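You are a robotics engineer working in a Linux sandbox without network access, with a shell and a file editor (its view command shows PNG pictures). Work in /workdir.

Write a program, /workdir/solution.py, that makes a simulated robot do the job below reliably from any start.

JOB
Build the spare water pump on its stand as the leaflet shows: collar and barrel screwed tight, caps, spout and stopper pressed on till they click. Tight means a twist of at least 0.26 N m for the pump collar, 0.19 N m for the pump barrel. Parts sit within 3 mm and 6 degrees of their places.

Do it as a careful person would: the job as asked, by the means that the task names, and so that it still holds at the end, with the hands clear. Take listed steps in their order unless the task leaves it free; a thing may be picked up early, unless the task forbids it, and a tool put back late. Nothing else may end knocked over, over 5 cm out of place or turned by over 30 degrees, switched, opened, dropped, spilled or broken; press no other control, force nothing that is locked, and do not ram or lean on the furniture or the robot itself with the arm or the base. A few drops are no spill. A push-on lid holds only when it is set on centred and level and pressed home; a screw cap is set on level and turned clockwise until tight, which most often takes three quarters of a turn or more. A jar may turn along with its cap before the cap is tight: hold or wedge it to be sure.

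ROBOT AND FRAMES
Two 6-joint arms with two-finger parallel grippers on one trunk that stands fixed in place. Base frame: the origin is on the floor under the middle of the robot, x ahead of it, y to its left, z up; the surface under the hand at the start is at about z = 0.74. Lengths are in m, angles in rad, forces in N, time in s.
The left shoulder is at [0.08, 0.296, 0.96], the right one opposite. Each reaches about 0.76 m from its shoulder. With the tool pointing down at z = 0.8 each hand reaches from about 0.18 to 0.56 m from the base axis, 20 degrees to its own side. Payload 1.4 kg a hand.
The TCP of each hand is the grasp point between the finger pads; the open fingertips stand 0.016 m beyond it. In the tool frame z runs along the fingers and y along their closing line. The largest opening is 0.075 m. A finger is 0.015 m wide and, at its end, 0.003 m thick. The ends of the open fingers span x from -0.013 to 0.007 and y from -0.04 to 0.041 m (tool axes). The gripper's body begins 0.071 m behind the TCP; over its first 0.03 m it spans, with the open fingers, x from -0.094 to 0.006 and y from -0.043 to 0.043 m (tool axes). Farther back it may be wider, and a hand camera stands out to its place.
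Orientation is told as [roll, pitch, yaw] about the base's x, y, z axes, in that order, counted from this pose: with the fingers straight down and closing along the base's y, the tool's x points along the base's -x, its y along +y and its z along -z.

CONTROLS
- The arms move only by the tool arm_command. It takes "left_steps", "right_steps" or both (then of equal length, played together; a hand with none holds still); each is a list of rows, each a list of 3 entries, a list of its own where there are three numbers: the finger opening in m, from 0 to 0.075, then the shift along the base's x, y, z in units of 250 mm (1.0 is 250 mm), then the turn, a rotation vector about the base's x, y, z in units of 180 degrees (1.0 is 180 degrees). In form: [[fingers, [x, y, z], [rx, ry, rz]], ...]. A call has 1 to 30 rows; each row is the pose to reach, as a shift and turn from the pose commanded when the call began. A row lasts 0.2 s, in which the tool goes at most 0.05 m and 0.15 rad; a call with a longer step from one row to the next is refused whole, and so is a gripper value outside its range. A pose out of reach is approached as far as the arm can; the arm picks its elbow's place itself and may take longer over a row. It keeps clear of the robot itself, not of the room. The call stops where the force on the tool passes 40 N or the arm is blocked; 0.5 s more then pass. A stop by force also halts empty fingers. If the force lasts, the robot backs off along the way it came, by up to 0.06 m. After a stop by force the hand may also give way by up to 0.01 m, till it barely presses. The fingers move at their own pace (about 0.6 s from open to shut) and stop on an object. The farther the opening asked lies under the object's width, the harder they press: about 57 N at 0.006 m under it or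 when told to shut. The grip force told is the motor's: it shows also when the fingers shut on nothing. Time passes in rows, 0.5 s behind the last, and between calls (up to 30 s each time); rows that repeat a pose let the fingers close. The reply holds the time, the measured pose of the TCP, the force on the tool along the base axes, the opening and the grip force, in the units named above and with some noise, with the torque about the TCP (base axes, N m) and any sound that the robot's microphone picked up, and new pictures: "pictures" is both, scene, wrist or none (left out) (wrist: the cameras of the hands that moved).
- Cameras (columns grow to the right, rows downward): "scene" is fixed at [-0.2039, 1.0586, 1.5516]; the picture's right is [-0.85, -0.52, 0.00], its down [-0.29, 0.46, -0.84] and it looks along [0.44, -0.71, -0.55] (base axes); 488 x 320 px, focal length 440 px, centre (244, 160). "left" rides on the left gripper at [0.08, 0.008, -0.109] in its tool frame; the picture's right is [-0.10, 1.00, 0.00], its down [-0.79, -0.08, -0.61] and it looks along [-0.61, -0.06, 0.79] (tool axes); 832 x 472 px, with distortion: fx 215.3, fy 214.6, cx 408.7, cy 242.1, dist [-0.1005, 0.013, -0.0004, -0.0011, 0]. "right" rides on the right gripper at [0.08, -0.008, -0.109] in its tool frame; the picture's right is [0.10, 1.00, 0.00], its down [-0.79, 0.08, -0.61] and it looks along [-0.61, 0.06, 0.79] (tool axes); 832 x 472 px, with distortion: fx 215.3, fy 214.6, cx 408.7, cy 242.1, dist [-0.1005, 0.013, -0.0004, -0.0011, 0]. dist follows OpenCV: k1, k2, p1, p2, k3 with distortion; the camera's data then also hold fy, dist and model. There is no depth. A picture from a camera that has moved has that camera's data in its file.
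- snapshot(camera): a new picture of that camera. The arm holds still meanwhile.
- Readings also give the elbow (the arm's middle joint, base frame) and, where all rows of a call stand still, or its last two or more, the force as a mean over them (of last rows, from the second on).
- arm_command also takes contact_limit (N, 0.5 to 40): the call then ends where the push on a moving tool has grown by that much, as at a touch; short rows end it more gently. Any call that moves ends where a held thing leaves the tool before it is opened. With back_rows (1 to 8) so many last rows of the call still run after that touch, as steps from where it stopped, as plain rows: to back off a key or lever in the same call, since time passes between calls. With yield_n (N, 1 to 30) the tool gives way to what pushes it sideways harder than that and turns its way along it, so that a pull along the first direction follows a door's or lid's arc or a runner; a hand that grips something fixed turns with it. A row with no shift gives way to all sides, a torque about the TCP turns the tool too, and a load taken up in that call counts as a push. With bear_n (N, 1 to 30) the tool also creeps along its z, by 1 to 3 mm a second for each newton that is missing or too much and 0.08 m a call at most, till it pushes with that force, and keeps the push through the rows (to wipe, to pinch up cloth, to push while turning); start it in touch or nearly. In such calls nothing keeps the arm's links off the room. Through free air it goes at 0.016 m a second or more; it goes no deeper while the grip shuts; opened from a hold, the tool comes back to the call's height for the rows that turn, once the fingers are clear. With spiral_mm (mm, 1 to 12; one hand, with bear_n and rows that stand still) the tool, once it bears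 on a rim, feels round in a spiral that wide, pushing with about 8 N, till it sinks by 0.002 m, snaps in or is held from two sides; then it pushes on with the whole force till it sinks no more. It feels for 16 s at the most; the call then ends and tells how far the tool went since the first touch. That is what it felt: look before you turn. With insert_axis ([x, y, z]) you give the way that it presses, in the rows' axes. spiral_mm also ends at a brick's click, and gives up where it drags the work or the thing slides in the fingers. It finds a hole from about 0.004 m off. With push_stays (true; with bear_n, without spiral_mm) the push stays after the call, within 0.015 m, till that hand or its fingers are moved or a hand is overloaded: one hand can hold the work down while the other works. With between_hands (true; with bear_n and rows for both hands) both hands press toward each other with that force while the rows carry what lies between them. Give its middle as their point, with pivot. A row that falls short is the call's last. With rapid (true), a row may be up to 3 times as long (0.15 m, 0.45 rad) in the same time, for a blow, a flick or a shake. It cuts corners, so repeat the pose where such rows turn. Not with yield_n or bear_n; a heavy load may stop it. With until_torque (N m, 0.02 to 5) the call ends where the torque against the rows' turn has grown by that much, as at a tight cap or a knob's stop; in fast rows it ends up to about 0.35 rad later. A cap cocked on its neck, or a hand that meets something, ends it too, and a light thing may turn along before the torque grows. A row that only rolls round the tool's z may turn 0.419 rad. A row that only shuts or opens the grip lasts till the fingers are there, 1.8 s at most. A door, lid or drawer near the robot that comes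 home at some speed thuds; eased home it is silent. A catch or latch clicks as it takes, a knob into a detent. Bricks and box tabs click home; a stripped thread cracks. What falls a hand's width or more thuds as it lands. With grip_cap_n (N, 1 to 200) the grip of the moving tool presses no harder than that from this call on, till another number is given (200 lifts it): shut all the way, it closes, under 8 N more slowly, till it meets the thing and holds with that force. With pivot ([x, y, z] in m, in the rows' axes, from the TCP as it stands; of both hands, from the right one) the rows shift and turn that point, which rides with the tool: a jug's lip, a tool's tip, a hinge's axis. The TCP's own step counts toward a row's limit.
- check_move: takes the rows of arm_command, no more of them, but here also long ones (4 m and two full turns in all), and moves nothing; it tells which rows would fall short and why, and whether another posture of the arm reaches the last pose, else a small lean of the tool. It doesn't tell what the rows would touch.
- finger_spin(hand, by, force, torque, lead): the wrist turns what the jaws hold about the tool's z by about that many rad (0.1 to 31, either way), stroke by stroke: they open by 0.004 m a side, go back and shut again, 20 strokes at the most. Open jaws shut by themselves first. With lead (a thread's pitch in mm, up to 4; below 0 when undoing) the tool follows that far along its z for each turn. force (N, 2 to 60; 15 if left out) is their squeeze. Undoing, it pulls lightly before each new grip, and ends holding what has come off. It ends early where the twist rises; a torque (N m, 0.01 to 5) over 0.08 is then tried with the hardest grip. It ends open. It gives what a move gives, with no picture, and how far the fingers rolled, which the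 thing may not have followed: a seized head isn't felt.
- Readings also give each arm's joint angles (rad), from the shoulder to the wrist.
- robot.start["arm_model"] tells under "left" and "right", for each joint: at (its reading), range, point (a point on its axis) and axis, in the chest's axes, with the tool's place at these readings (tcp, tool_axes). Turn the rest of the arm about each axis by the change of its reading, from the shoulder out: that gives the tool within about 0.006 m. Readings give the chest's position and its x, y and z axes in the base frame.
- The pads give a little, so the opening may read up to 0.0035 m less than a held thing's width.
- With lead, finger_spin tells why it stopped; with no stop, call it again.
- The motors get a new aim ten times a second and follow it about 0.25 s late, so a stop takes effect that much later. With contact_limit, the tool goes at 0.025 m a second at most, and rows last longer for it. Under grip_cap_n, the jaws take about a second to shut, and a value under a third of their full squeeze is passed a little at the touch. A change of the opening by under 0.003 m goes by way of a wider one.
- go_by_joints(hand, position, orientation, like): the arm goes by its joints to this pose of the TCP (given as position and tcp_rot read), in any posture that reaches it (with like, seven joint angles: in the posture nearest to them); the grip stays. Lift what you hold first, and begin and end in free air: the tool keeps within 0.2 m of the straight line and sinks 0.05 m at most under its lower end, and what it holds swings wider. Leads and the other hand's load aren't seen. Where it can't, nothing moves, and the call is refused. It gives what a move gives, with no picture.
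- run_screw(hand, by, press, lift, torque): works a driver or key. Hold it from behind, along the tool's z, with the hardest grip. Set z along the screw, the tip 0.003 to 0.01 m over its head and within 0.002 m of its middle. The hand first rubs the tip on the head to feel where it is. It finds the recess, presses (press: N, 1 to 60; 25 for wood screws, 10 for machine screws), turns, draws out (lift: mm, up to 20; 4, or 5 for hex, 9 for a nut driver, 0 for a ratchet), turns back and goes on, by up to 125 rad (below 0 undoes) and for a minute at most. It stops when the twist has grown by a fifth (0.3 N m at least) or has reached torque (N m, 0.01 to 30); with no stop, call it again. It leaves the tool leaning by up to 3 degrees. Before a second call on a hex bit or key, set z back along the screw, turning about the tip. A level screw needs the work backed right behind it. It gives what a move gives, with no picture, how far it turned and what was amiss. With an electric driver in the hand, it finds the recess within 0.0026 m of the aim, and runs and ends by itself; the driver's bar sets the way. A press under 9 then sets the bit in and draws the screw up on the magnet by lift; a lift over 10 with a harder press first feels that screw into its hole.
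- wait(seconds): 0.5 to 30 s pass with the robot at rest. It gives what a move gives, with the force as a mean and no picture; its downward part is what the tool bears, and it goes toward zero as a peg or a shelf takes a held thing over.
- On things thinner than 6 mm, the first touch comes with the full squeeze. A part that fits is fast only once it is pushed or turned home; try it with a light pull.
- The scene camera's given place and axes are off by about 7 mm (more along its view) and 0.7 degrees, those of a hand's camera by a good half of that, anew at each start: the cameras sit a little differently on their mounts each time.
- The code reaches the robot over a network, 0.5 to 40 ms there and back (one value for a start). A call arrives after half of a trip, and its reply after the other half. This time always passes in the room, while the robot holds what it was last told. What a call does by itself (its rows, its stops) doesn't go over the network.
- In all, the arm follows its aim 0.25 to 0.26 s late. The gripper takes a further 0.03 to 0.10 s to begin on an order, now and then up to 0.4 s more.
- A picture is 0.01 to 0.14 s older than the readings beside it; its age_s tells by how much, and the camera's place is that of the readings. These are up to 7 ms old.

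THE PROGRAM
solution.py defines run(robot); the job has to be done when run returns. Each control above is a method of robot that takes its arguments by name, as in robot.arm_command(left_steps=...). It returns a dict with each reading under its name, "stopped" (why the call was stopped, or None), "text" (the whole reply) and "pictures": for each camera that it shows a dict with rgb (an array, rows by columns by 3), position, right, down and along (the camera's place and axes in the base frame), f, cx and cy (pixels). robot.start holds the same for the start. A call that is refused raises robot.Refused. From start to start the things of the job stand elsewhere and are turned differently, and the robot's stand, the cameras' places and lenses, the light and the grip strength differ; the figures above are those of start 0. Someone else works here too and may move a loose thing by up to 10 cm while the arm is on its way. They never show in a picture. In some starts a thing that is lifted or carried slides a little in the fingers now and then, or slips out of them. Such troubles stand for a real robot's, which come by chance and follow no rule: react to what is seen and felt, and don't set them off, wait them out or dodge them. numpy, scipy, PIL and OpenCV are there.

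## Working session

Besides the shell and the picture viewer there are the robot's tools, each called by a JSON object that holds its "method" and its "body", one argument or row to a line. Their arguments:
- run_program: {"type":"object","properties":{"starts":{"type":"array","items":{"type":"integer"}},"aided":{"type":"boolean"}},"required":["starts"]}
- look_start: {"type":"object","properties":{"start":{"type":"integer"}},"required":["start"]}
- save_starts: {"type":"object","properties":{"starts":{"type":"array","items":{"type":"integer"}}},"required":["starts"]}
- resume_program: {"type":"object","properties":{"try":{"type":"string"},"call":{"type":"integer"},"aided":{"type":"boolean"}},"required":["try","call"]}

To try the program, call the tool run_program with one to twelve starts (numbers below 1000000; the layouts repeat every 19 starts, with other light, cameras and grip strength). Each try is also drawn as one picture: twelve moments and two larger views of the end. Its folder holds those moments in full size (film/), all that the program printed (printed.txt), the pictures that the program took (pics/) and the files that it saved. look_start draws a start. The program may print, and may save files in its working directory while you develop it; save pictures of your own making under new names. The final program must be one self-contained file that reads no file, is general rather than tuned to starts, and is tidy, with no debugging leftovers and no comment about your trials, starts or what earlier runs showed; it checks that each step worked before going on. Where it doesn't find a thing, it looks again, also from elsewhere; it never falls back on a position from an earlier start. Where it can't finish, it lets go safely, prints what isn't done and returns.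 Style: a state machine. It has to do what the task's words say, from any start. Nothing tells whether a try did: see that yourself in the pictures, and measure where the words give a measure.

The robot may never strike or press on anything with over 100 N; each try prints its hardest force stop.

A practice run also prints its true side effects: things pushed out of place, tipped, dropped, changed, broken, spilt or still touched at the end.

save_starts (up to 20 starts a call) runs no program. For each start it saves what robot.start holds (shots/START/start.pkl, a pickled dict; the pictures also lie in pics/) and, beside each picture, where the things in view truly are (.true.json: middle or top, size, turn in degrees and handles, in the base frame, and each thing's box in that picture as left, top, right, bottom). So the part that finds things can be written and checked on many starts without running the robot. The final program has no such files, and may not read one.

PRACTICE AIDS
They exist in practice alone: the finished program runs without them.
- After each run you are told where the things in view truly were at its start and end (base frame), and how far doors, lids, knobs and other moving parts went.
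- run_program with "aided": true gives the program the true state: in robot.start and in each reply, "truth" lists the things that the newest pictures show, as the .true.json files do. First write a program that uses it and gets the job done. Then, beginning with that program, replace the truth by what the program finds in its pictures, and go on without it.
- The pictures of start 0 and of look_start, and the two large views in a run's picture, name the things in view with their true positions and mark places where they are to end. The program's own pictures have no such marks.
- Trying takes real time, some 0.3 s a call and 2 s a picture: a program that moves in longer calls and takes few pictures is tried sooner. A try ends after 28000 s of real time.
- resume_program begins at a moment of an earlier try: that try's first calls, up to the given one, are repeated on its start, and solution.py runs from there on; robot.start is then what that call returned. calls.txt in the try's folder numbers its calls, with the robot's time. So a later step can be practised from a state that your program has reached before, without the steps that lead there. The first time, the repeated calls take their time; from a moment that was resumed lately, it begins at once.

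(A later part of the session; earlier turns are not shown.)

```bash
cd /workdir; grep -n "STATE fit spout" runs/030_start0/tap.txt; awk '/STATE pick spout/{f=1} f' runs/030_start0/tap.txt | cut -c1-230
```

```text
705:## STATE fit spout
## STATE pick spout
## take spout:L24 open 18 cost 0.5
428 left_=25 [0.3352,-0.1461,0.8631] [-0.9,1.9,-0.7] [0.02,0.04,-0.09] 0.028 | 
429 camer=left  | 
## see l finge 0.65 holde 0.58 colla 0.47 spout 0.85 barre 0.42 stand 0.56 push  0.53 
430 left_=13 [0.3395,-0.1473,0.8619] [0.9,-1.7,0.2] [0.08,0.03,0.02] 0.028 | 
## settle (-0.3,-0.4,-1.2) lag (0.9,-0.7,2.7)
431 left_=21 [0.3391,-0.1483,0.8146] [-1.5,3.1,-0.3] [0.0,-0.01,0.0] 0.028 | 
## settle (0.5,-0.1,2.5) lag (0.8,-0.6,1.1)
432 left_=3 grip_=50 [0.3388,-0.1478,0.8147] [-1.1,3.5,-0.3] [-0.02,0.02,0.0] 0.009 | 
433 left_=12 [0.3394,-0.1483,0.8568] [-0.8,2.1,-0.5] [-0.06,0.01,-0.01] 0.009 | 
434 camer=left  | 
## see l finge 0.81 holde 0.65 colla 0.44 spout 0.84 barre 0.48 stand 0.57 push  0.58  inhand(0.8,-0.0,13.6) p24.2
## STATE fit spout
435 left_=15 [0.3743,0.1826,0.9356] [-2.2,0.6,-0.4] [0.05,0.02,0.08] 0.009 | 
436 camer=left  | 
## see l finge 0.90 barre 0.46 stand 0.45 spout 0.54 holde 0.42  seat(-17.5,8.6,35.5) t0.9 inhand(0.9,-0.1,12.9) p24.4
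437 right=22 [0.3611,0.0441,0.9234] [0.1,-0.5,0.8] [-0.05,0.08,-0.02] 0.0303 | 
438 camer=right  | 
## see r finge 0.74 holde 0.24 barre 0.47 stand 0.58 colla 0.52 spout 0.43 push  0.31  seat(-16.8,8.9,35.8) t0.9 inhand(1.1,-0.0,12.3) p24.5
439 left_=16 [0.392,0.173,0.9152] [1.3,-1.0,0.6] [0.0,0.02,0.0] 0.009 | 
440 left_=13 [0.3901,0.1737,0.9146] [-1.1,1.1,-1.3] [0.02,-0.03,0.0] 0.009 | 
## settle (-0.7,-0.0,-0.5) lag (0.6,-0.4,1.3)
441 camer=right  | 
## see r finge 0.62 holde 0.36 barre 0.48 stand 0.59 colla 0.49 spout 0.40 push  0.29  seat(-0.9,-0.2,15.3) t0.3 inhand(1.1,-0.0,12.2) p24.4
442 camer=left  | 
## see l finge 0.74 barre 0.42 stand 0.41 colla 0.76 spout 0.73 holde 0.37  seat(-0.9,0.2,15.5) t0.3 inhand(1.1,-0.1,12.4) p24.6
443 left_=13 [0.3905,0.1734,0.915] [-0.8,-0.4,0.3] [-0.01,0.0,0.02] 0.009 | 
## settle (-0.0,0.1,0.0) lag (0.6,-0.5,1.3)
444 left_=9 [0.3909,0.1727,0.9115] [-3.3,1.4,0.9] [-0.02,-0.03,0.0] 0.009 | 
## glide  seat(0.9,-1.0,12.2) t0.7 inhand(1.1,-0.1,12.4) p24.6
445 left_=9 [0.3898,0.1735,0.902] [-1.0,0.9,-0.9] [-0.03,-0.05,-0.03] 0.009 | 
## glide  seat(-0.7,0.3,2.5) t0.1 inhand(1.1,-0.1,12.4) p24.6
446 left_=9 [0.3898,0.1732,0.8995] [-1.5,0.1,5.4] [-0.04,0.15,0.04] 0.009 | heard: snap
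## glide  seat(-0.4,-0.1,0.1) t0.2 inhand(1.1,-0.1,12.4) p24.6
447 left_=2 [0.3899,0.1733,0.8998] [0.4,-0.3,1.6] [-0.04,-0.01,0.02] 0.009 | 
448 left_=3 [0.3899,0.1734,0.8998] [-0.1,-0.3,0.1] [0.0,0.03,-0.02] 0.0281 | 
449 left_=8 [0.3895,0.1735,0.9274] [-0.2,-0.8,-1.3] [-0.01,-0.04,0.0] 0.0281 | 
## STATE check spout
450 camer=left  | 
## see l finge 0.74 barre 0.53 stand 0.45 colla 0.77 spout 0.67 holde 0.37 push  0.36  seat(-0.3,-0.2,-0.3) t0.4
451 camer=right  | 
## see r finge 0.66 holde 0.26 barre 0.48 stand 0.60 colla 0.54 spout 0.49 push  0.28  seat(-0.4,-0.1,0.0) t0.4
## PRINT The spout is in place.
452 left_=16 [0.2919,0.4619,1.0142] [1.2,-0.8,-0.2] [0.09,0.0,0.09] 0.0281 | 
453 right=22 [0.2943,-0.4561,1.0129] [0.6,-0.2,-1.0] [0.01,-0.02,-0.01] 0.0303 | 
## STATE pick stopper
## take stopp:L12 open 18 cost 2.0
454 left_=30 [0.2252,0.0659,0.8204] [1.1,0.0,0.9] [0.03,0.01,0.03] 0.0317 | 
455 camer=left  | 
## see l finge 0.67 stopp 0.81 
456 left_=13 [0.2225,0.0661,0.8169] [0.5,-0.5,0.1] [-0.01,-0.05,0.01] 0.0317 | 
## settle (1.5,0.1,0.7) lag (-0.1,-0.5,1.1)
457 left_=18 [0.2189,0.0673,0.7808] [-0.6,0.8,-0.2] [0.02,0.0,0.01] 0.0317 | 
458 left_=13 [0.2211,0.0637,0.7836] [0.1,-1.1,-0.2] [0.05,0.02,0.02] 0.0317 | 
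## settle (0.2,-1.5,1.1) lag (0.5,-1.1,1.5)
459 left_=3 grip_=50 [0.2212,0.0638,0.7835] [0.0,1.2,0.9] [-0.03,-0.01,0.03] 0.0122 | 
460 left_=8 [0.2207,0.0649,0.8144] [0.2,0.3,-1.0] [-0.02,0.01,0.01] 0.0122 | 
461 camer=left  | 
## see l finge 0.78 stopp 0.53  inhand(1.3,0.0,12.2) p10.9
## STATE fit stopper
462 left_=22 [0.4755,0.1355,0.9062] [7.2,-3.5,0.7] [0.04,0.07,0.04] 0.0122 | 
463 camer=left  | 
## see l finge 0.80 push  0.80 stand 0.24 barre 0.85 holde 0.36  seat(13.3,-8.2,24.6) t12.8 inhand(1.3,-0.0,12.2) p-3.1
464 right=23 [0.3179,0.0415,0.9281] [0.5,-0.7,0.4] [-0.07,0.01,-0.02] 0.0303 | 
465 camer=right  | 
## see r finge 0.97 spout 0.49 stand 0.54 colla 0.55 stopp 0.51 barre 0.49 push  0.40  seat(10.0,-6.4,26.1) t12.8 inhand(4.1,-0.0,10.3) p-3.1
466 left_=16 [0.4719,0.1354,0.8998] [-8.5,4.0,-1.9] [-0.03,-0.08,0.04] 0.0122 | left hand out of reach, approached as far as the arm can: row 5 (row 5: joint 4 at its end (1 is at the shoulder); short by 0.008 m and 0.052 rad)
## PRINT Setback: the left arm was stopped: out of reach.
## STATE recover stopper
467 left_=1 [0.4715,0.1352,0.9002] [-8.1,4.3,-2.4] [-0.04,-0.09,-0.06] 0.0122 | 
468 left_=9 [0.4745,0.1326,0.9279] [7.6,-3.7,0.4] [0.04,0.01,0.0] 0.0122 | 
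469 right=1 [0.3184,0.0412,0.9261] [-1.6,-0.9,0.2] [-0.08,0.06,-0.08] 0.0315 | 
470 right=3 [0.3181,0.0415,0.9265] [-1.6,-1.7,-0.7] [-0.01,0.01,-0.04] 0.0451 | 
471 right=9 [0.3184,0.0418,0.9549] [-1.0,0.0,-1.6] [0.04,-0.02,-0.01] 0.0451 | 
## STATE set_down stopper
472 right=24 [0.2936,-0.4581,1.0117] [-0.3,1.0,-1.4] [0.02,-0.07,0.02] 0.0451 | 
473 left_=30 [0.2693,0.0995,0.8135] [0.6,0.3,2.1] [0.06,0.03,0.02] 0.0122 | 
474 camer=left  | 
## see l finge 0.37 stopp 0.81 stand 0.53  inhand(3.8,0.0,10.4) p-2.8
475 left_=17 [0.2654,0.0999,0.7803] [-1.8,0.4,-0.1] [-0.01,0.0,-0.02] 0.0122 | 
## settle (-2.6,-1.1,-1.7) lag (2.1,-0.7,2.2)
476 left_=9 [0.2663,0.1,0.7783] [0.0,1.4,4.6] [0.08,-0.03,0.0] 0.0122 | 
## glide  inhand(3.8,0.0,10.4) p-2.8
477 left_=2 [0.2658,0.0994,0.7785] [-0.1,1.2,2.1] [-0.02,-0.05,-0.02] 0.0122 | 
478 left_=3 [0.2659,0.0995,0.7784] [-0.5,1.0,0.7] [0.02,0.03,0.01] 0.0321 | 
479 left_=9 [0.2648,0.1,0.8087] [-0.7,0.3,-1.2] [-0.03,-0.03,0.02] 0.0321 | 
480 camer=left  | 
## see l finge 0.40 stopp 0.53 barre 0.66 stand 0.50 
481 left_=27 [0.2907,0.4602,1.0132] [-0.4,-0.8,-1.5] [0.03,0.0,0.04] 0.0321 | 
## STATE pick stopper
## take stopp:L12 open 18 cost 0.2
482 left_=23 [0.2739,0.0997,0.8184] [-0.1,-0.8,1.9] [0.07,0.05,0.05] 0.0321 | 
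483 camer=left  | 
## PRINT The stopper was not at its place; found it again.
## see l finge 0.77 colla 0.77 barre 0.52 stopp 0.79 stand 0.47 
484 left_=26 [0.3103,0.0971,0.8185] [0.2,-0.7,-0.2] [-0.03,-0.11,0.0] 0.0321 | the left forearm leant on something, up to 19 N / heard: pop / stops so far: 1 / stopped in row 10 (left hand): the arm was blocked (forearm on somethi
## PRINT Setback: the left arm was stopped: stopped in row 10 (left hand): the arm was blocked (forearm on something outside); the commanded pose is now the measured one.
## STATE recover stopper
485 left_=1 [0.3073,0.0972,0.8194] [-0.2,0.8,-0.2] [-0.03,-0.02,-0.01] 0.033 | stops so far: 1
486 left_=3 [0.3072,0.0971,0.8196] [1.6,0.3,-1.3] [-0.01,-0.01,-0.03] 0.0471 | stops so far: 1
487 left_=9 [0.3067,0.0968,0.8554] [-0.2,-0.5,-1.2] [-0.04,-0.02,0.03] 0.0471 | stops so far: 1
488 left_=30 [0.3271,0.3495,1.0087] [-0.1,0.3,-0.2] [-0.05,-0.03,-0.06] 0.0471 | stops so far: 1
489 left_=11 [0.2869,0.4602,1.028] [-0.5,-1.1,0.0] [0.02,0.04,0.05] 0.0471 | stops so far: 1
## STATE pick stopper
## PRINT Setback: no way was found to move the next part.
## STATE recover stopper
## STATE pick stopper
## PRINT Setback: no way was found to move the next part.
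## STATE recover stopper
## STATE pick stopper
## PRINT Setback: no way was found to move the next part.
## STATE recover stopper
## STATE pick stopper
## PRINT Setback: no way was found to move the next part.
## STATE recover stopper
## STATE pick stopper
## PRINT Setback: no way was found to move the next part.
## STATE recover stopper
## STATE give_up stopper
## PRINT Not done: stopper.
```

View /workdir/runs/030_start0/film.png

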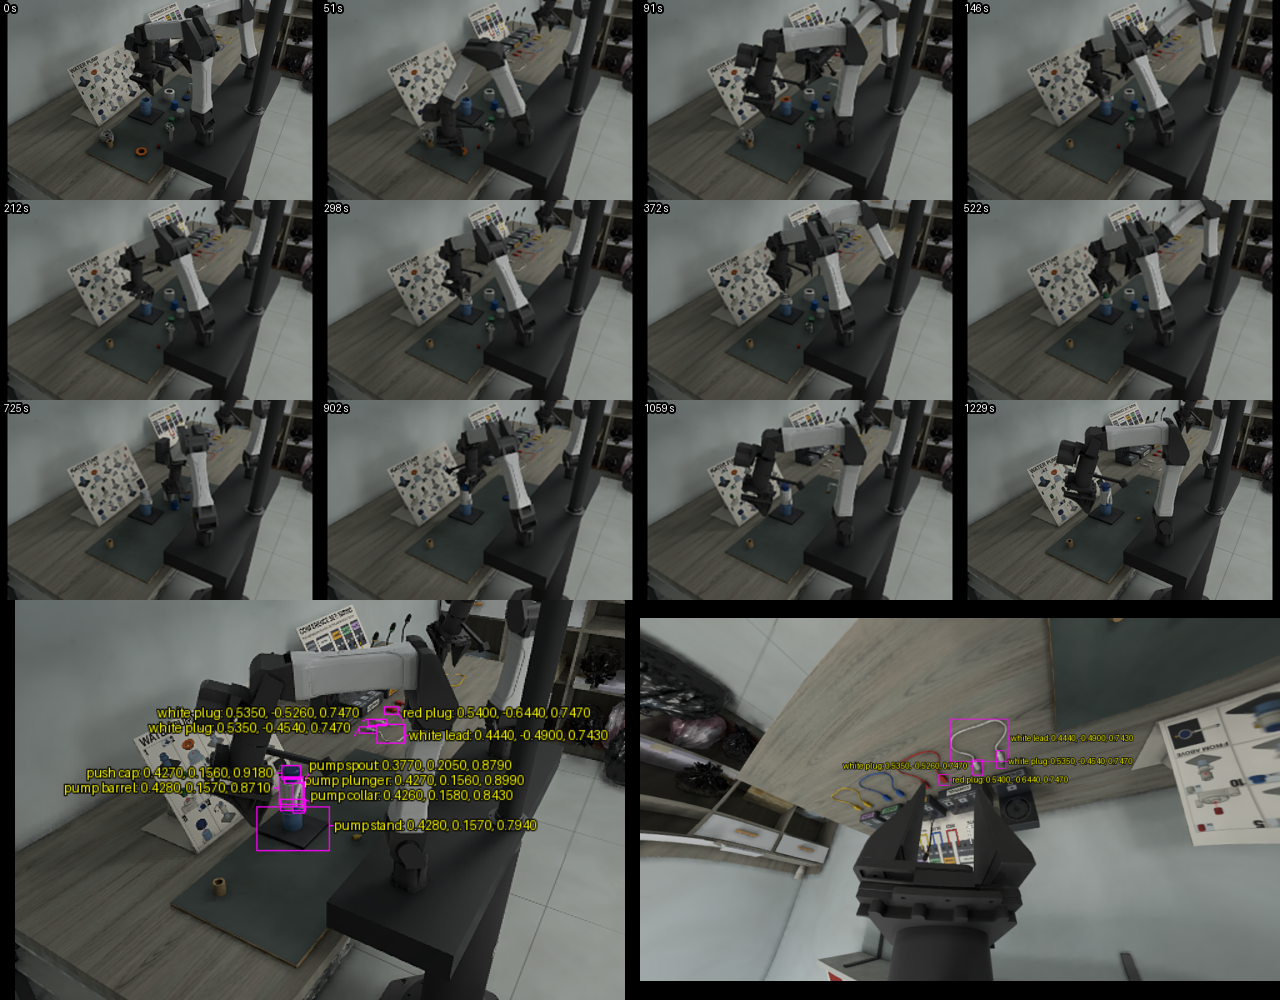

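```bash
cd /workdir; wc -l src/* dev/*.py; cat src/10_geometry.py src/20_parts.py
```

```text
   224 src/10_geometry.py
   111 src/20_parts.py
   351 src/30_vision.py
   225 src/35_search.py
   111 src/40_arm.py
   316 src/50_hand.py
   422 src/60_plan.py
   379 src/70_job.py
    23 dev/basic.py
    51 dev/cal1.py
    47 dev/cal2.py
    41 dev/cal3.py
    18 dev/cam.py
     3 dev/dev_solution.py
    56 dev/dry.py
     5 dev/ed.py
   115 dev/fitter.py
     1 dev/half.py
    23 dev/id1.py
    15 dev/id2.py
    36 dev/kin.py
   150 dev/lab.py
     6 dev/mk.py
    17 dev/plot.py
     9 dev/rl.py
    34 dev/shapefit.py
    34 dev/shapes.py
    21 dev/t1.py
     3 dev/t10.py
    21 dev/t11.py
    10 dev/t12.py
    21 dev/t13.py
    29 dev/t14.py
     9 dev/t15.py
     5 dev/t16.py
    15 dev/t17.py
    66 dev/t18.py
    10 dev/t19.py
    11 dev/t2.py
    11 dev/t20.py
    33 dev/t21.py
    15 dev/t22.py
    14 dev/t23.py
    11 dev/t24.py
    31 dev/t25.py
    34 dev/t3.py
    16 dev/t30.py
     9 dev/t31.py
    10 dev/t32.py
     8 dev/t33.py
    13 dev/t4.py
    11 dev/t5.py
    20 dev/t6.py
    26 dev/t7.py
    41 dev/t8.py
    11 dev/t9.py
    58 dev/trace_.py
     7 dev/truth.py
  3423 total
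import copy
import functools
import heapq
import itertools
import os
from collections import Counter, namedtuple

for _name in ("OMP_NUM_THREADS", "OPENBLAS_NUM_THREADS"):
    os.environ.setdefault(_name, "1")

import cv2
import numpy as np
from scipy.spatial import ConvexHull, cKDTree

MM = 0.001
DEG = np.pi / 180
UP = np.array([0.0, 0.0, 1.0])


# ---------------------------------------------------------------- poses

def turn(w):
    return cv2.Rodrigues(np.asarray(w, float))[0]


def rotvec(R):
    w = np.array([R[2, 1] - R[1, 2], R[0, 2] - R[2, 0], R[1, 0] - R[0, 1]]) / 2
    sine, cosine = np.linalg.norm(w), (np.trace(R) - 1) / 2
    if cosine < -0.99:
        return cv2.Rodrigues(np.ascontiguousarray(R))[0].ravel()
    return w * np.arctan2(sine, cosine) / max(sine, 1e-12)


def pose(R=None, t=(0, 0, 0)):
    T = np.eye(4)
    if R is not None:
        T[:3, :3] = R
    T[:3, 3] = t
    return T


def shift(x=0.0, y=0.0, z=0.0):
    return pose(t=(x, y, z))


def inverse(T):
    return pose(T[:3, :3].T, -T[:3, :3].T @ T[:3, 3])


def carry(T, points):
    return np.asarray(points, float) @ T[:3, :3].T + T[:3, 3]


def about(point, w):
    """The motion that turns by the rotation vector w about a point."""
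    R = turn(w)
    return pose(R, point - R @ point)


def unit(v):
    return v / np.maximum(np.linalg.norm(v, axis=-1, keepdims=True), 1e-12)


def swing(a, b):
    """The shortest rotation vector that takes direction a to direction b."""
    w = np.cross(a, b)
    return unit(w) * np.arctan2(np.linalg.norm(w), np.dot(a, b))


def wrap(angle):
    return (angle + np.pi) % (2 * np.pi) - np.pi


def heading(v):
    return np.arctan2(v[1], v[0])


def tilt(T):
    return np.arccos(np.clip(T[2, 2], -1, 1))


def adjoint(T):
    """Takes a small motion (shift, turn) in the frame T to the base frame."""
    A = np.zeros((6, 6))
    A[:3, :3] = A[3:, 3:] = T[:3, :3]
    A[:3, 3:] = np.cross(T[:3, 3], T[:3, :3].T).T
    return A


def grid(xs, ys, z=0.0):
    return np.stack(np.meshgrid(xs, ys, [z], indexing="ij"), -1)[:, :, 0]


def ramp(value, zero, one):
    return np.clip((value - zero) / (one - zero), 0, 1)


def hand_axes(yaw, pitch=0.0, roll=0.0):
    """Tool axes in the robot's roll, pitch and yaw; a negative pitch points the fingers ahead."""
    return turn([0, 0, yaw]) @ turn([0, pitch, 0]) @ turn([roll, 0, 0]) @ np.diag([-1.0, 1, -1])


# ---------------------------------------------------------------- solids

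class Lathe:
    """A turned solid. The profile (r, z in mm) runs outward along the foot, up, and back in."""

    def __init__(self, profile, place=None, rims=True, tint=None):
        self.corners = np.array(profile, float) * MM
        self.sides = np.roll(self.corners, -1, 0) - self.corners
        self.normals = unit(self.sides[:, ::-1] * [1, -1])
        self.place = np.eye(4) if place is None else place
        self.rims, self.tint = rims, tint
        r, z = self.corners.T
        self.hull = carry(self.place, [(x * r.max(), y * r.max(), h) for x in (-1, 1) for y in (-1, 1)
                                       for h in (z.min(), z.max())])

    def skin(self, step):
        """Points all over the surface that doesn't face the axis."""
        rings = np.vstack([corner + np.linspace(0, 1, int(np.linalg.norm(side) / step) + 2)[:, None] * side
                           for corner, side, normal in zip(self.corners, self.sides, self.normals) if normal[0] > -0.5])
        return carry(self.place, [(r * np.cos(a), r * np.sin(a), z) for r, z in np.unique(rings.round(6), axis=0)
                                  for a in np.linspace(0, 2 * np.pi, 4 * int(1.6 * r / step + 2), endpoint=False)])

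    def contour(self, eye, step):
        """Points, tangents and outward directions of the edges seen from eye, unhidden or not."""
        eye = carry(inverse(self.place), eye)
        reach, bearing = np.hypot(eye[0], eye[1]) + 1e-9, heading(eye)
        found = [np.zeros((0, 7))]
        for i, (r, z) in enumerate(self.corners):
            before, after = self.normals[i - 1], self.normals[i]
            bend = np.arctan2(before[0] * after[1] - before[1] * after[0], before @ after)
            if self.rims and r > 0.1 * MM and bend > 0.05:
                a = np.linspace(0, 2 * np.pi, max(12, int(2 * np.pi * r / step)), endpoint=False)
                seen = [n[0] * (reach * np.cos(a - bearing) - r) + n[1] * (eye[2] - z) > 0
                        for n in (before, after)]
                crease = seen[0] & seen[1] & (bend > 1.2) & (before[0] + after[0] < 0)
                out = before + after
                rows = np.column_stack([a, r + 0 * a, z + 0 * a, 0 * a, 0 * a, out[0] + 0 * a,
                                        np.where(crease, 0, out[1])])
                found.append(rows[(seen[0] != seen[1]) | crease])
            count = int(round(np.linalg.norm(self.sides[i]) / step))
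            if after[0] > 0.1 and count:
                cosine = (after[0] * r + after[1] * (z - eye[2])) / (after[0] * reach)
                if abs(cosine) < 1:
                    line = self.corners[i] + (np.arange(count)[:, None] + 0.5) / count * self.sides[i]
                    for a in (bearing + np.arccos(cosine), bearing - np.arccos(cosine)):
                        found.append(np.column_stack([np.full(count, a), line,
                                                      np.tile([*self.sides[i], *after], (count, 1))]))
        rows = np.vstack(found)
        radial = np.column_stack([np.cos(rows[:, 0]), np.sin(rows[:, 0]), 0 * rows[:, 0]])
        points, along, out = (radial * rows[:, k:k + 1] + UP * rows[:, k + 1:k + 2] for k in (1, 3, 5))
        along = np.where(along.any(1)[:, None], unit(along), np.cross(UP, radial))
        R = self.place[:3, :3]
        return carry(self.place, points), along @ R.T, out @ R.T

    def hit(self, start, way):
        """How far each ray goes before it meets the surface."""
        p, d = carry(inverse(self.place), start), way @ self.place[:3, :3]
        dd, pd, pp = ((u[:, :2] * v[:, :2]).sum(1)[:, None] for u, v in ((d, d), (p, d), (p, p)))
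        (r, z), (dr, dz) = self.corners.T, self.sides.T
        with np.errstate(all="ignore"):
            level = (z - p[:, 2:]) / d[:, 2:]
            radius = np.sqrt(dd * level ** 2 + 2 * pd * level + pp)
            hits = [np.where((dz == 0) & ((radius - r) * (radius - r - dr) < 0), level, np.inf)]
            u, w = r + dr / dz * (p[:, 2:] - z), dr / dz * d[:, 2:]
            a, b = dd - w * w, pd - u * w
            root = np.sqrt(b * b - a * (pp - u * u))
            for t in ((-b - root) / a, (-b + root) / a):
                share = (p[:, 2:] + t * d[:, 2:] - z) / dz
                hits.append(np.where((share > 0) & (share < 1) & (r + dr / 2 > 0), t, np.inf))
        hits = np.hstack(hits)
        return np.where(hits > 0.6 * MM, hits, np.inf).min(1)


class Block:
    """A convex solid given by its corners in mm. If lengthwise, its cuts across z make no outline."""

    def __init__(self, corners, tint=None, spacing=1, lengthwise=False):
        self.hull = np.array(corners, float) * MM
        hull = ConvexHull(self.hull)
        self.planes, self.tint, self.spacing = hull.equations, tint, spacing
        self.triangles = self.hull[hull.simplices]
        self.edges = [(np.delete(hull.simplices[i], k), i, j) for i, row in enumerate(hull.neighbors)
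                      for k, j in enumerate(row) if i < j]
        if lengthwise:
            self.edges = [edge for edge in self.edges if np.ptp(self.hull[edge[0], 2]) or self.hull[edge[0][0], 2] > 0]

    def skin(self, step):
        points = []
        for triangle in self.triangles:
            lengths = np.linalg.norm(triangle - np.roll(triangle, 1, 0), axis=1)
            a, b, c = np.roll(triangle, 2 - lengths.argmax(), 0)
            u, v = np.meshgrid(*[np.linspace(0, 1, int(np.linalg.norm(end - a) / step / self.spacing) + 2)
                                 for end in (b, c)])
            points.append(a + u[u + v < 1.001, None] * (b - a) + v[u + v < 1.001, None] * (c - a))
        return np.unique(np.vstack(points).round(3), axis=0)

    def contour(self, eye, step):
        seen = self.planes[:, :3] @ eye + self.planes[:, 3] > 0
        found = [np.zeros((0, 9))]
        for ends, i, j in self.edges:
            a, b = self.hull[ends]
            count = int(np.linalg.norm(b - a) / step / self.spacing)
            if seen[i] != seen[j] and count:
                line = a + (np.arange(count)[:, None] + 0.5) / count * (b - a)
                out = self.planes[i, :3] + self.planes[j, :3]
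                found.append(np.hstack([line, np.tile([*unit(b - a), *out], (count, 1))]))
        return np.split(np.vstack(found), 3, axis=1)

    def hit(self, start, way):
        outside, rate = start @ self.planes[:, :3].T + self.planes[:, 3], way @ self.planes[:, :3].T
        t = -outside / np.where(np.abs(rate) < 1e-9, 1e-9, rate)
        enter = np.where(rate <= -1e-9, t, 0).max(1)
        leave = np.where(rate > -1e-9, t, np.inf).min(1)
        return np.where(leave > enter + 0.6 * MM, enter, np.inf)


def pipe(path, radius):
    """Short cylinders along a path (mm)."""
    path = np.array(path, float)
    return [Lathe([(0, 0), (radius, 0), (radius, length), (0, length)],
                  pose(turn(swing(UP, unit(b - a))), a * MM), rims=False)
            for a, b in zip(path, path[1:]) for length in [np.linalg.norm(b - a)]]


# ---------------------------------------------------------------- the kit

TABLE, BOARD_TOP = 0.740, 0.749
LIGHT, DARK, BLUE = (0.33, 0.33, 0.33), (-0.33, -0.33, -0.33), (-0.7, 0.0, 0.8)
SPOUT_SOCKET, VENT_SOCKET = shift(0, -40 * MM, 13.6 * MM), shift(0, 38.4 * MM, 13.6 * MM)

# A finger's cuts across the tool's z: z, back edge, inner face, outer face.
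FINGER = ((15.9, -5, 0.3, 2.7), (-12, -32.3, 0.7, 7.8), (-36, -59.2, 1.5, 17.5), (-50, -78, 1.5, 24))


def cup(radius, height, hole=0.0, floor=0.0, chamfer=1.2):
    """A round part with a chamfered top, and a hole that goes down to `floor`."""
    inside = [(hole, height), (hole, floor), (0, floor)] if hole else [(0, height)]
    outside = [(0, 0), (radius, 0), (radius, height - chamfer), (radius - chamfer, height)]
    return [(hole, 0)] + outside[1:] + inside[:1] if hole and not floor else outside + inside


def spout_solids():
    """The spout stands on its plug and points along -y."""
    bend = [(9.7 * np.cos(a), 49 + 9.7 * np.sin(a)) for a in np.linspace(0, np.pi / 2, 4)]
    path = [(0, 0, 27)] + [(0, y - 9.7, z) for y, z in bend] + [(0, -60.6 - y, z) for y, z in bend[::-1]]
    return pipe(path + [(0, -70.3, 44)], 5.1) + [
        Lathe([(0, 0), (5, 0), (5, 13.3), (8, 13.3), (8, 27), (0, 27)]),
        Lathe([(0, 30.5), (6.5, 30.5), (6.5, 44), (0, 44)], shift(0, -70.3 * MM), tint=BLUE)]


def box(x, y, z, **options):
    return Block([(i, j, k) for i in x for j in y for k in z], **options)


@functools.lru_cache(64)
def finger_solids(gap, levels=FINGER[:3]):
    """Both fingers in the tool's frame."""
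    return [Block([(x, side * (gap / 2 / MM + y), z) for z, back, inner, outer in pair
                   for x, y in ((6, inner), (6, outer), (back, inner), (back + 0.6 * (outer - 2.7), 0.86 * outer))],
                  lengthwise=True)
            for side in (1, -1) for pair in zip(levels, levels[1:])]


@functools.lru_cache(64)
def hand_solids(gap):
    """What lies behind the fingers: their roots, the rack, the gripper's body, the wrist and the camera."""
    width = max(46, gap / 2 / MM + 26)
    return finger_solids(gap, FINGER[2:]) + [
        box((-84, 6), (-width, width), (-72, -50)), box((-94, 6), (-43, 43), (-102, -71)),
        box((-76, -12), (-32, 32), (-190, -102)), 
        Block([(x, y, z) for x, z in ((99, -95), (113, -114), (80, -145), (58, -122)) for y in (-30, 30)]),
        box((-12, 65), (-20, 20), (-135, -100))]


@functools.lru_cache(16)
def hand_skin(gap):
    return np.vstack([solid.skin(12 * MM) for solid in finger_solids(gap) + hand_solids(gap)])


BOARD_SIZE, PLATE = np.array([409.5, 159.0]) * MM, np.array([69.6, 59.3, 11]) * MM
BOARD = [box((-409.5, 409.5), (-159, 159), (-0.4, 0), spacing=2)]
HOLDERS = [Lathe(cup(radius, height), shift(x * MM, y * MM))
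           for x, y, radius, height in ((-330.5, 90.1, 13, 30), (320.6, -29.3, 9, 11.5),
                                        (240.3, 0.2, 10.6, 16.4), (240.3, -70, 8, 30))]
SPOUT_HOLDER = shift(240.3 * MM, 0.2 * MM, 3 * MM)
LEAFLET = [Block([(x, y, z) for x in (-210.5, 210.5) for y, z in ((-96.3, 4), (54.8, 265.4), (96.3, 4))], spacing=2.5)]

# Redness and blueness against the board; the other parts are white or grey.
HUES = {"stand": (-0.17, 0.28), "seal": (0.67, -0.7), "pin": (1.11, -0.08), "plunger": (-0.49, 0.51),
        "valve cap": (-0.53, -0.34), "push cap": (-0.17, 0.45), "stopper": (0.28, -0.97)}
SHAPES = {
    "stand": ([Lathe([(19, 11), (24, 11), (24, 63.1), (30.2, 63.1), (30.2, 66.1), (24.1, 66.1), (24.1, 89), (23, 90), (19, 90)]),
               box((-69.6, 69.6), (-59.3, 59.3), (0, 11), tint=DARK, spacing=1.5)], (-0.5, 0.1, 0.7)),
    "seal": ([Lathe([(12.7, 0), (18, 0), (18, 8.8), (23.7, 8.8), (23.7, 10.8), (12.7, 10.8)])], (0.8, 0.0, -0.7)),
    "tube": ([Lathe([(0, 0), (7.6, 0), (7.6, 70), (13.6, 70), (13.6, 73.5), (10.6, 73.5), (10.6, 83.5), (7.3, 83.5), (7.3, 74), (0, 74)])], LIGHT),
    "pin": ([Lathe(cup(6.5, 18, chamfer=1.2))], (0.9, -0.5, -0.4)),
    "spring": ([Lathe(cup(16.3, 34.3, 14.4, chamfer=0.4))], LIGHT),
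    "bellows": ([Lathe([(18, 0), (20.1, 0), (20.1, 37.9), (18.3, 39.7), (0, 39.7), (0, 37), (18, 37)])], LIGHT),
    "plunger": ([Lathe([(20.5, 0), (23.5, 0), (23.5, 8.8), (16.8, 8.8), (16.8, 39.2), (16.2, 39.8), (0, 39.8), (0, 6.5), (20.5, 6.5)])], BLUE),
    "collar": ([Lathe([(25, 0), (28.5, 0), (28.5, 19.5), (27.7, 20.3), (23.8, 20.3), (23.8, 28.9), (23.2, 29.5), (20.9, 29.5), (20.9, 19.4), (8.1, 19.4), (8.1, 16.4), (25, 16.4)]),
                Lathe(cup(8.5, 20, 5.4, 2, 0.5), SPOUT_SOCKET), Lathe(cup(6.9, 20, 3.8, 2, 0.5), VENT_SOCKET)], LIGHT),
    "valve cap": ([Lathe([(11, 0), (13.4, 0), (13.4, 21.9), (12.4, 22.9), (2.2, 22.9), (2.2, 19), (11, 19)])], (-0.7, 0.9, -0.2)),
    "barrel": ([Lathe([(25, 0), (27.6, 0), (27.6, 48.5), (26.1, 50), (17.4, 50), (17.4, 46.5), (25, 46.5)])], LIGHT),
    "push cap": ([Lathe([(17.2, 0), (21.5, 0), (21.5, 13), (18, 16.6), (0, 16.6), (0, 10), (17.2, 10)])], (-0.6, -0.4, 1.0)),
    "spout": (spout_solids(), LIGHT),
    "stopper": ([Lathe([(0, 0), (3.3, 0), (3.3, 8.7), (6.8, 8.7), (6.8, 22.2), (5, 24), (0, 24)])], (0.5, 0.4, -0.9)),
}


class Step(namedtuple("Step", "name joint host seat mouth grip width early")):
    """One step of the leaflet. Heights are those of the part's foot over the stand's foot.

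    The part goes onto its `host`, touches the pump first at `mouth` and ends at `seat`. The pads take it
    `grip` over its foot, where it is `width` wide, and let it go `early` over its seat."""


STEPS = {name: Step(name, joint, host, *np.array(sizes) * MM) for name, joint, host, *sizes in (
    ("stand", "stood", None, 0, 0, 78, 48.2, 0),
    ("seal", "laid", "stand", 82, 90, 12, 47.4, 4),
    ("collar", "screwed", "stand", 77, 93, 12, 57, 6),
    ("tube", "laid", "collar", 27, 96.4, 82, 21.2, 0),
    ("pin", "laid", "tube", 101, 110.5, 15, 13, 3),
    ("valve cap", "pressed", "tube", 101, 119, 17, 26.8, 0),
    ("spring", "laid", "valve cap", 97, 124, 29, 32.6, 0),
    ("bellows", "laid", "collar", 97, 131.3, 31, 40.2, 0),
    ("plunger", "laid", "bellows", 130, 136.7, 31, 33.6, 0),
    ("barrel", "screwed", "collar", 97, 170, 38, 55.2, 6),
    ("push cap", "pressed", "plunger", 160, 170, 9, 43, 0),
    ("spout", "pressed", "collar", 98, 110.6, 41, 10.2, 0),
    ("stopper", "pressed", "collar", 102, 110.6, 18, 13.6, 0))}
SOCKETS = {"spout": SPOUT_SOCKET, "stopper": VENT_SOCKET}
SPOUT_BEND = np.array([0, -6, 57.5]) * MM
PITCH, PAD = 3 * MM, 11 * MM
```

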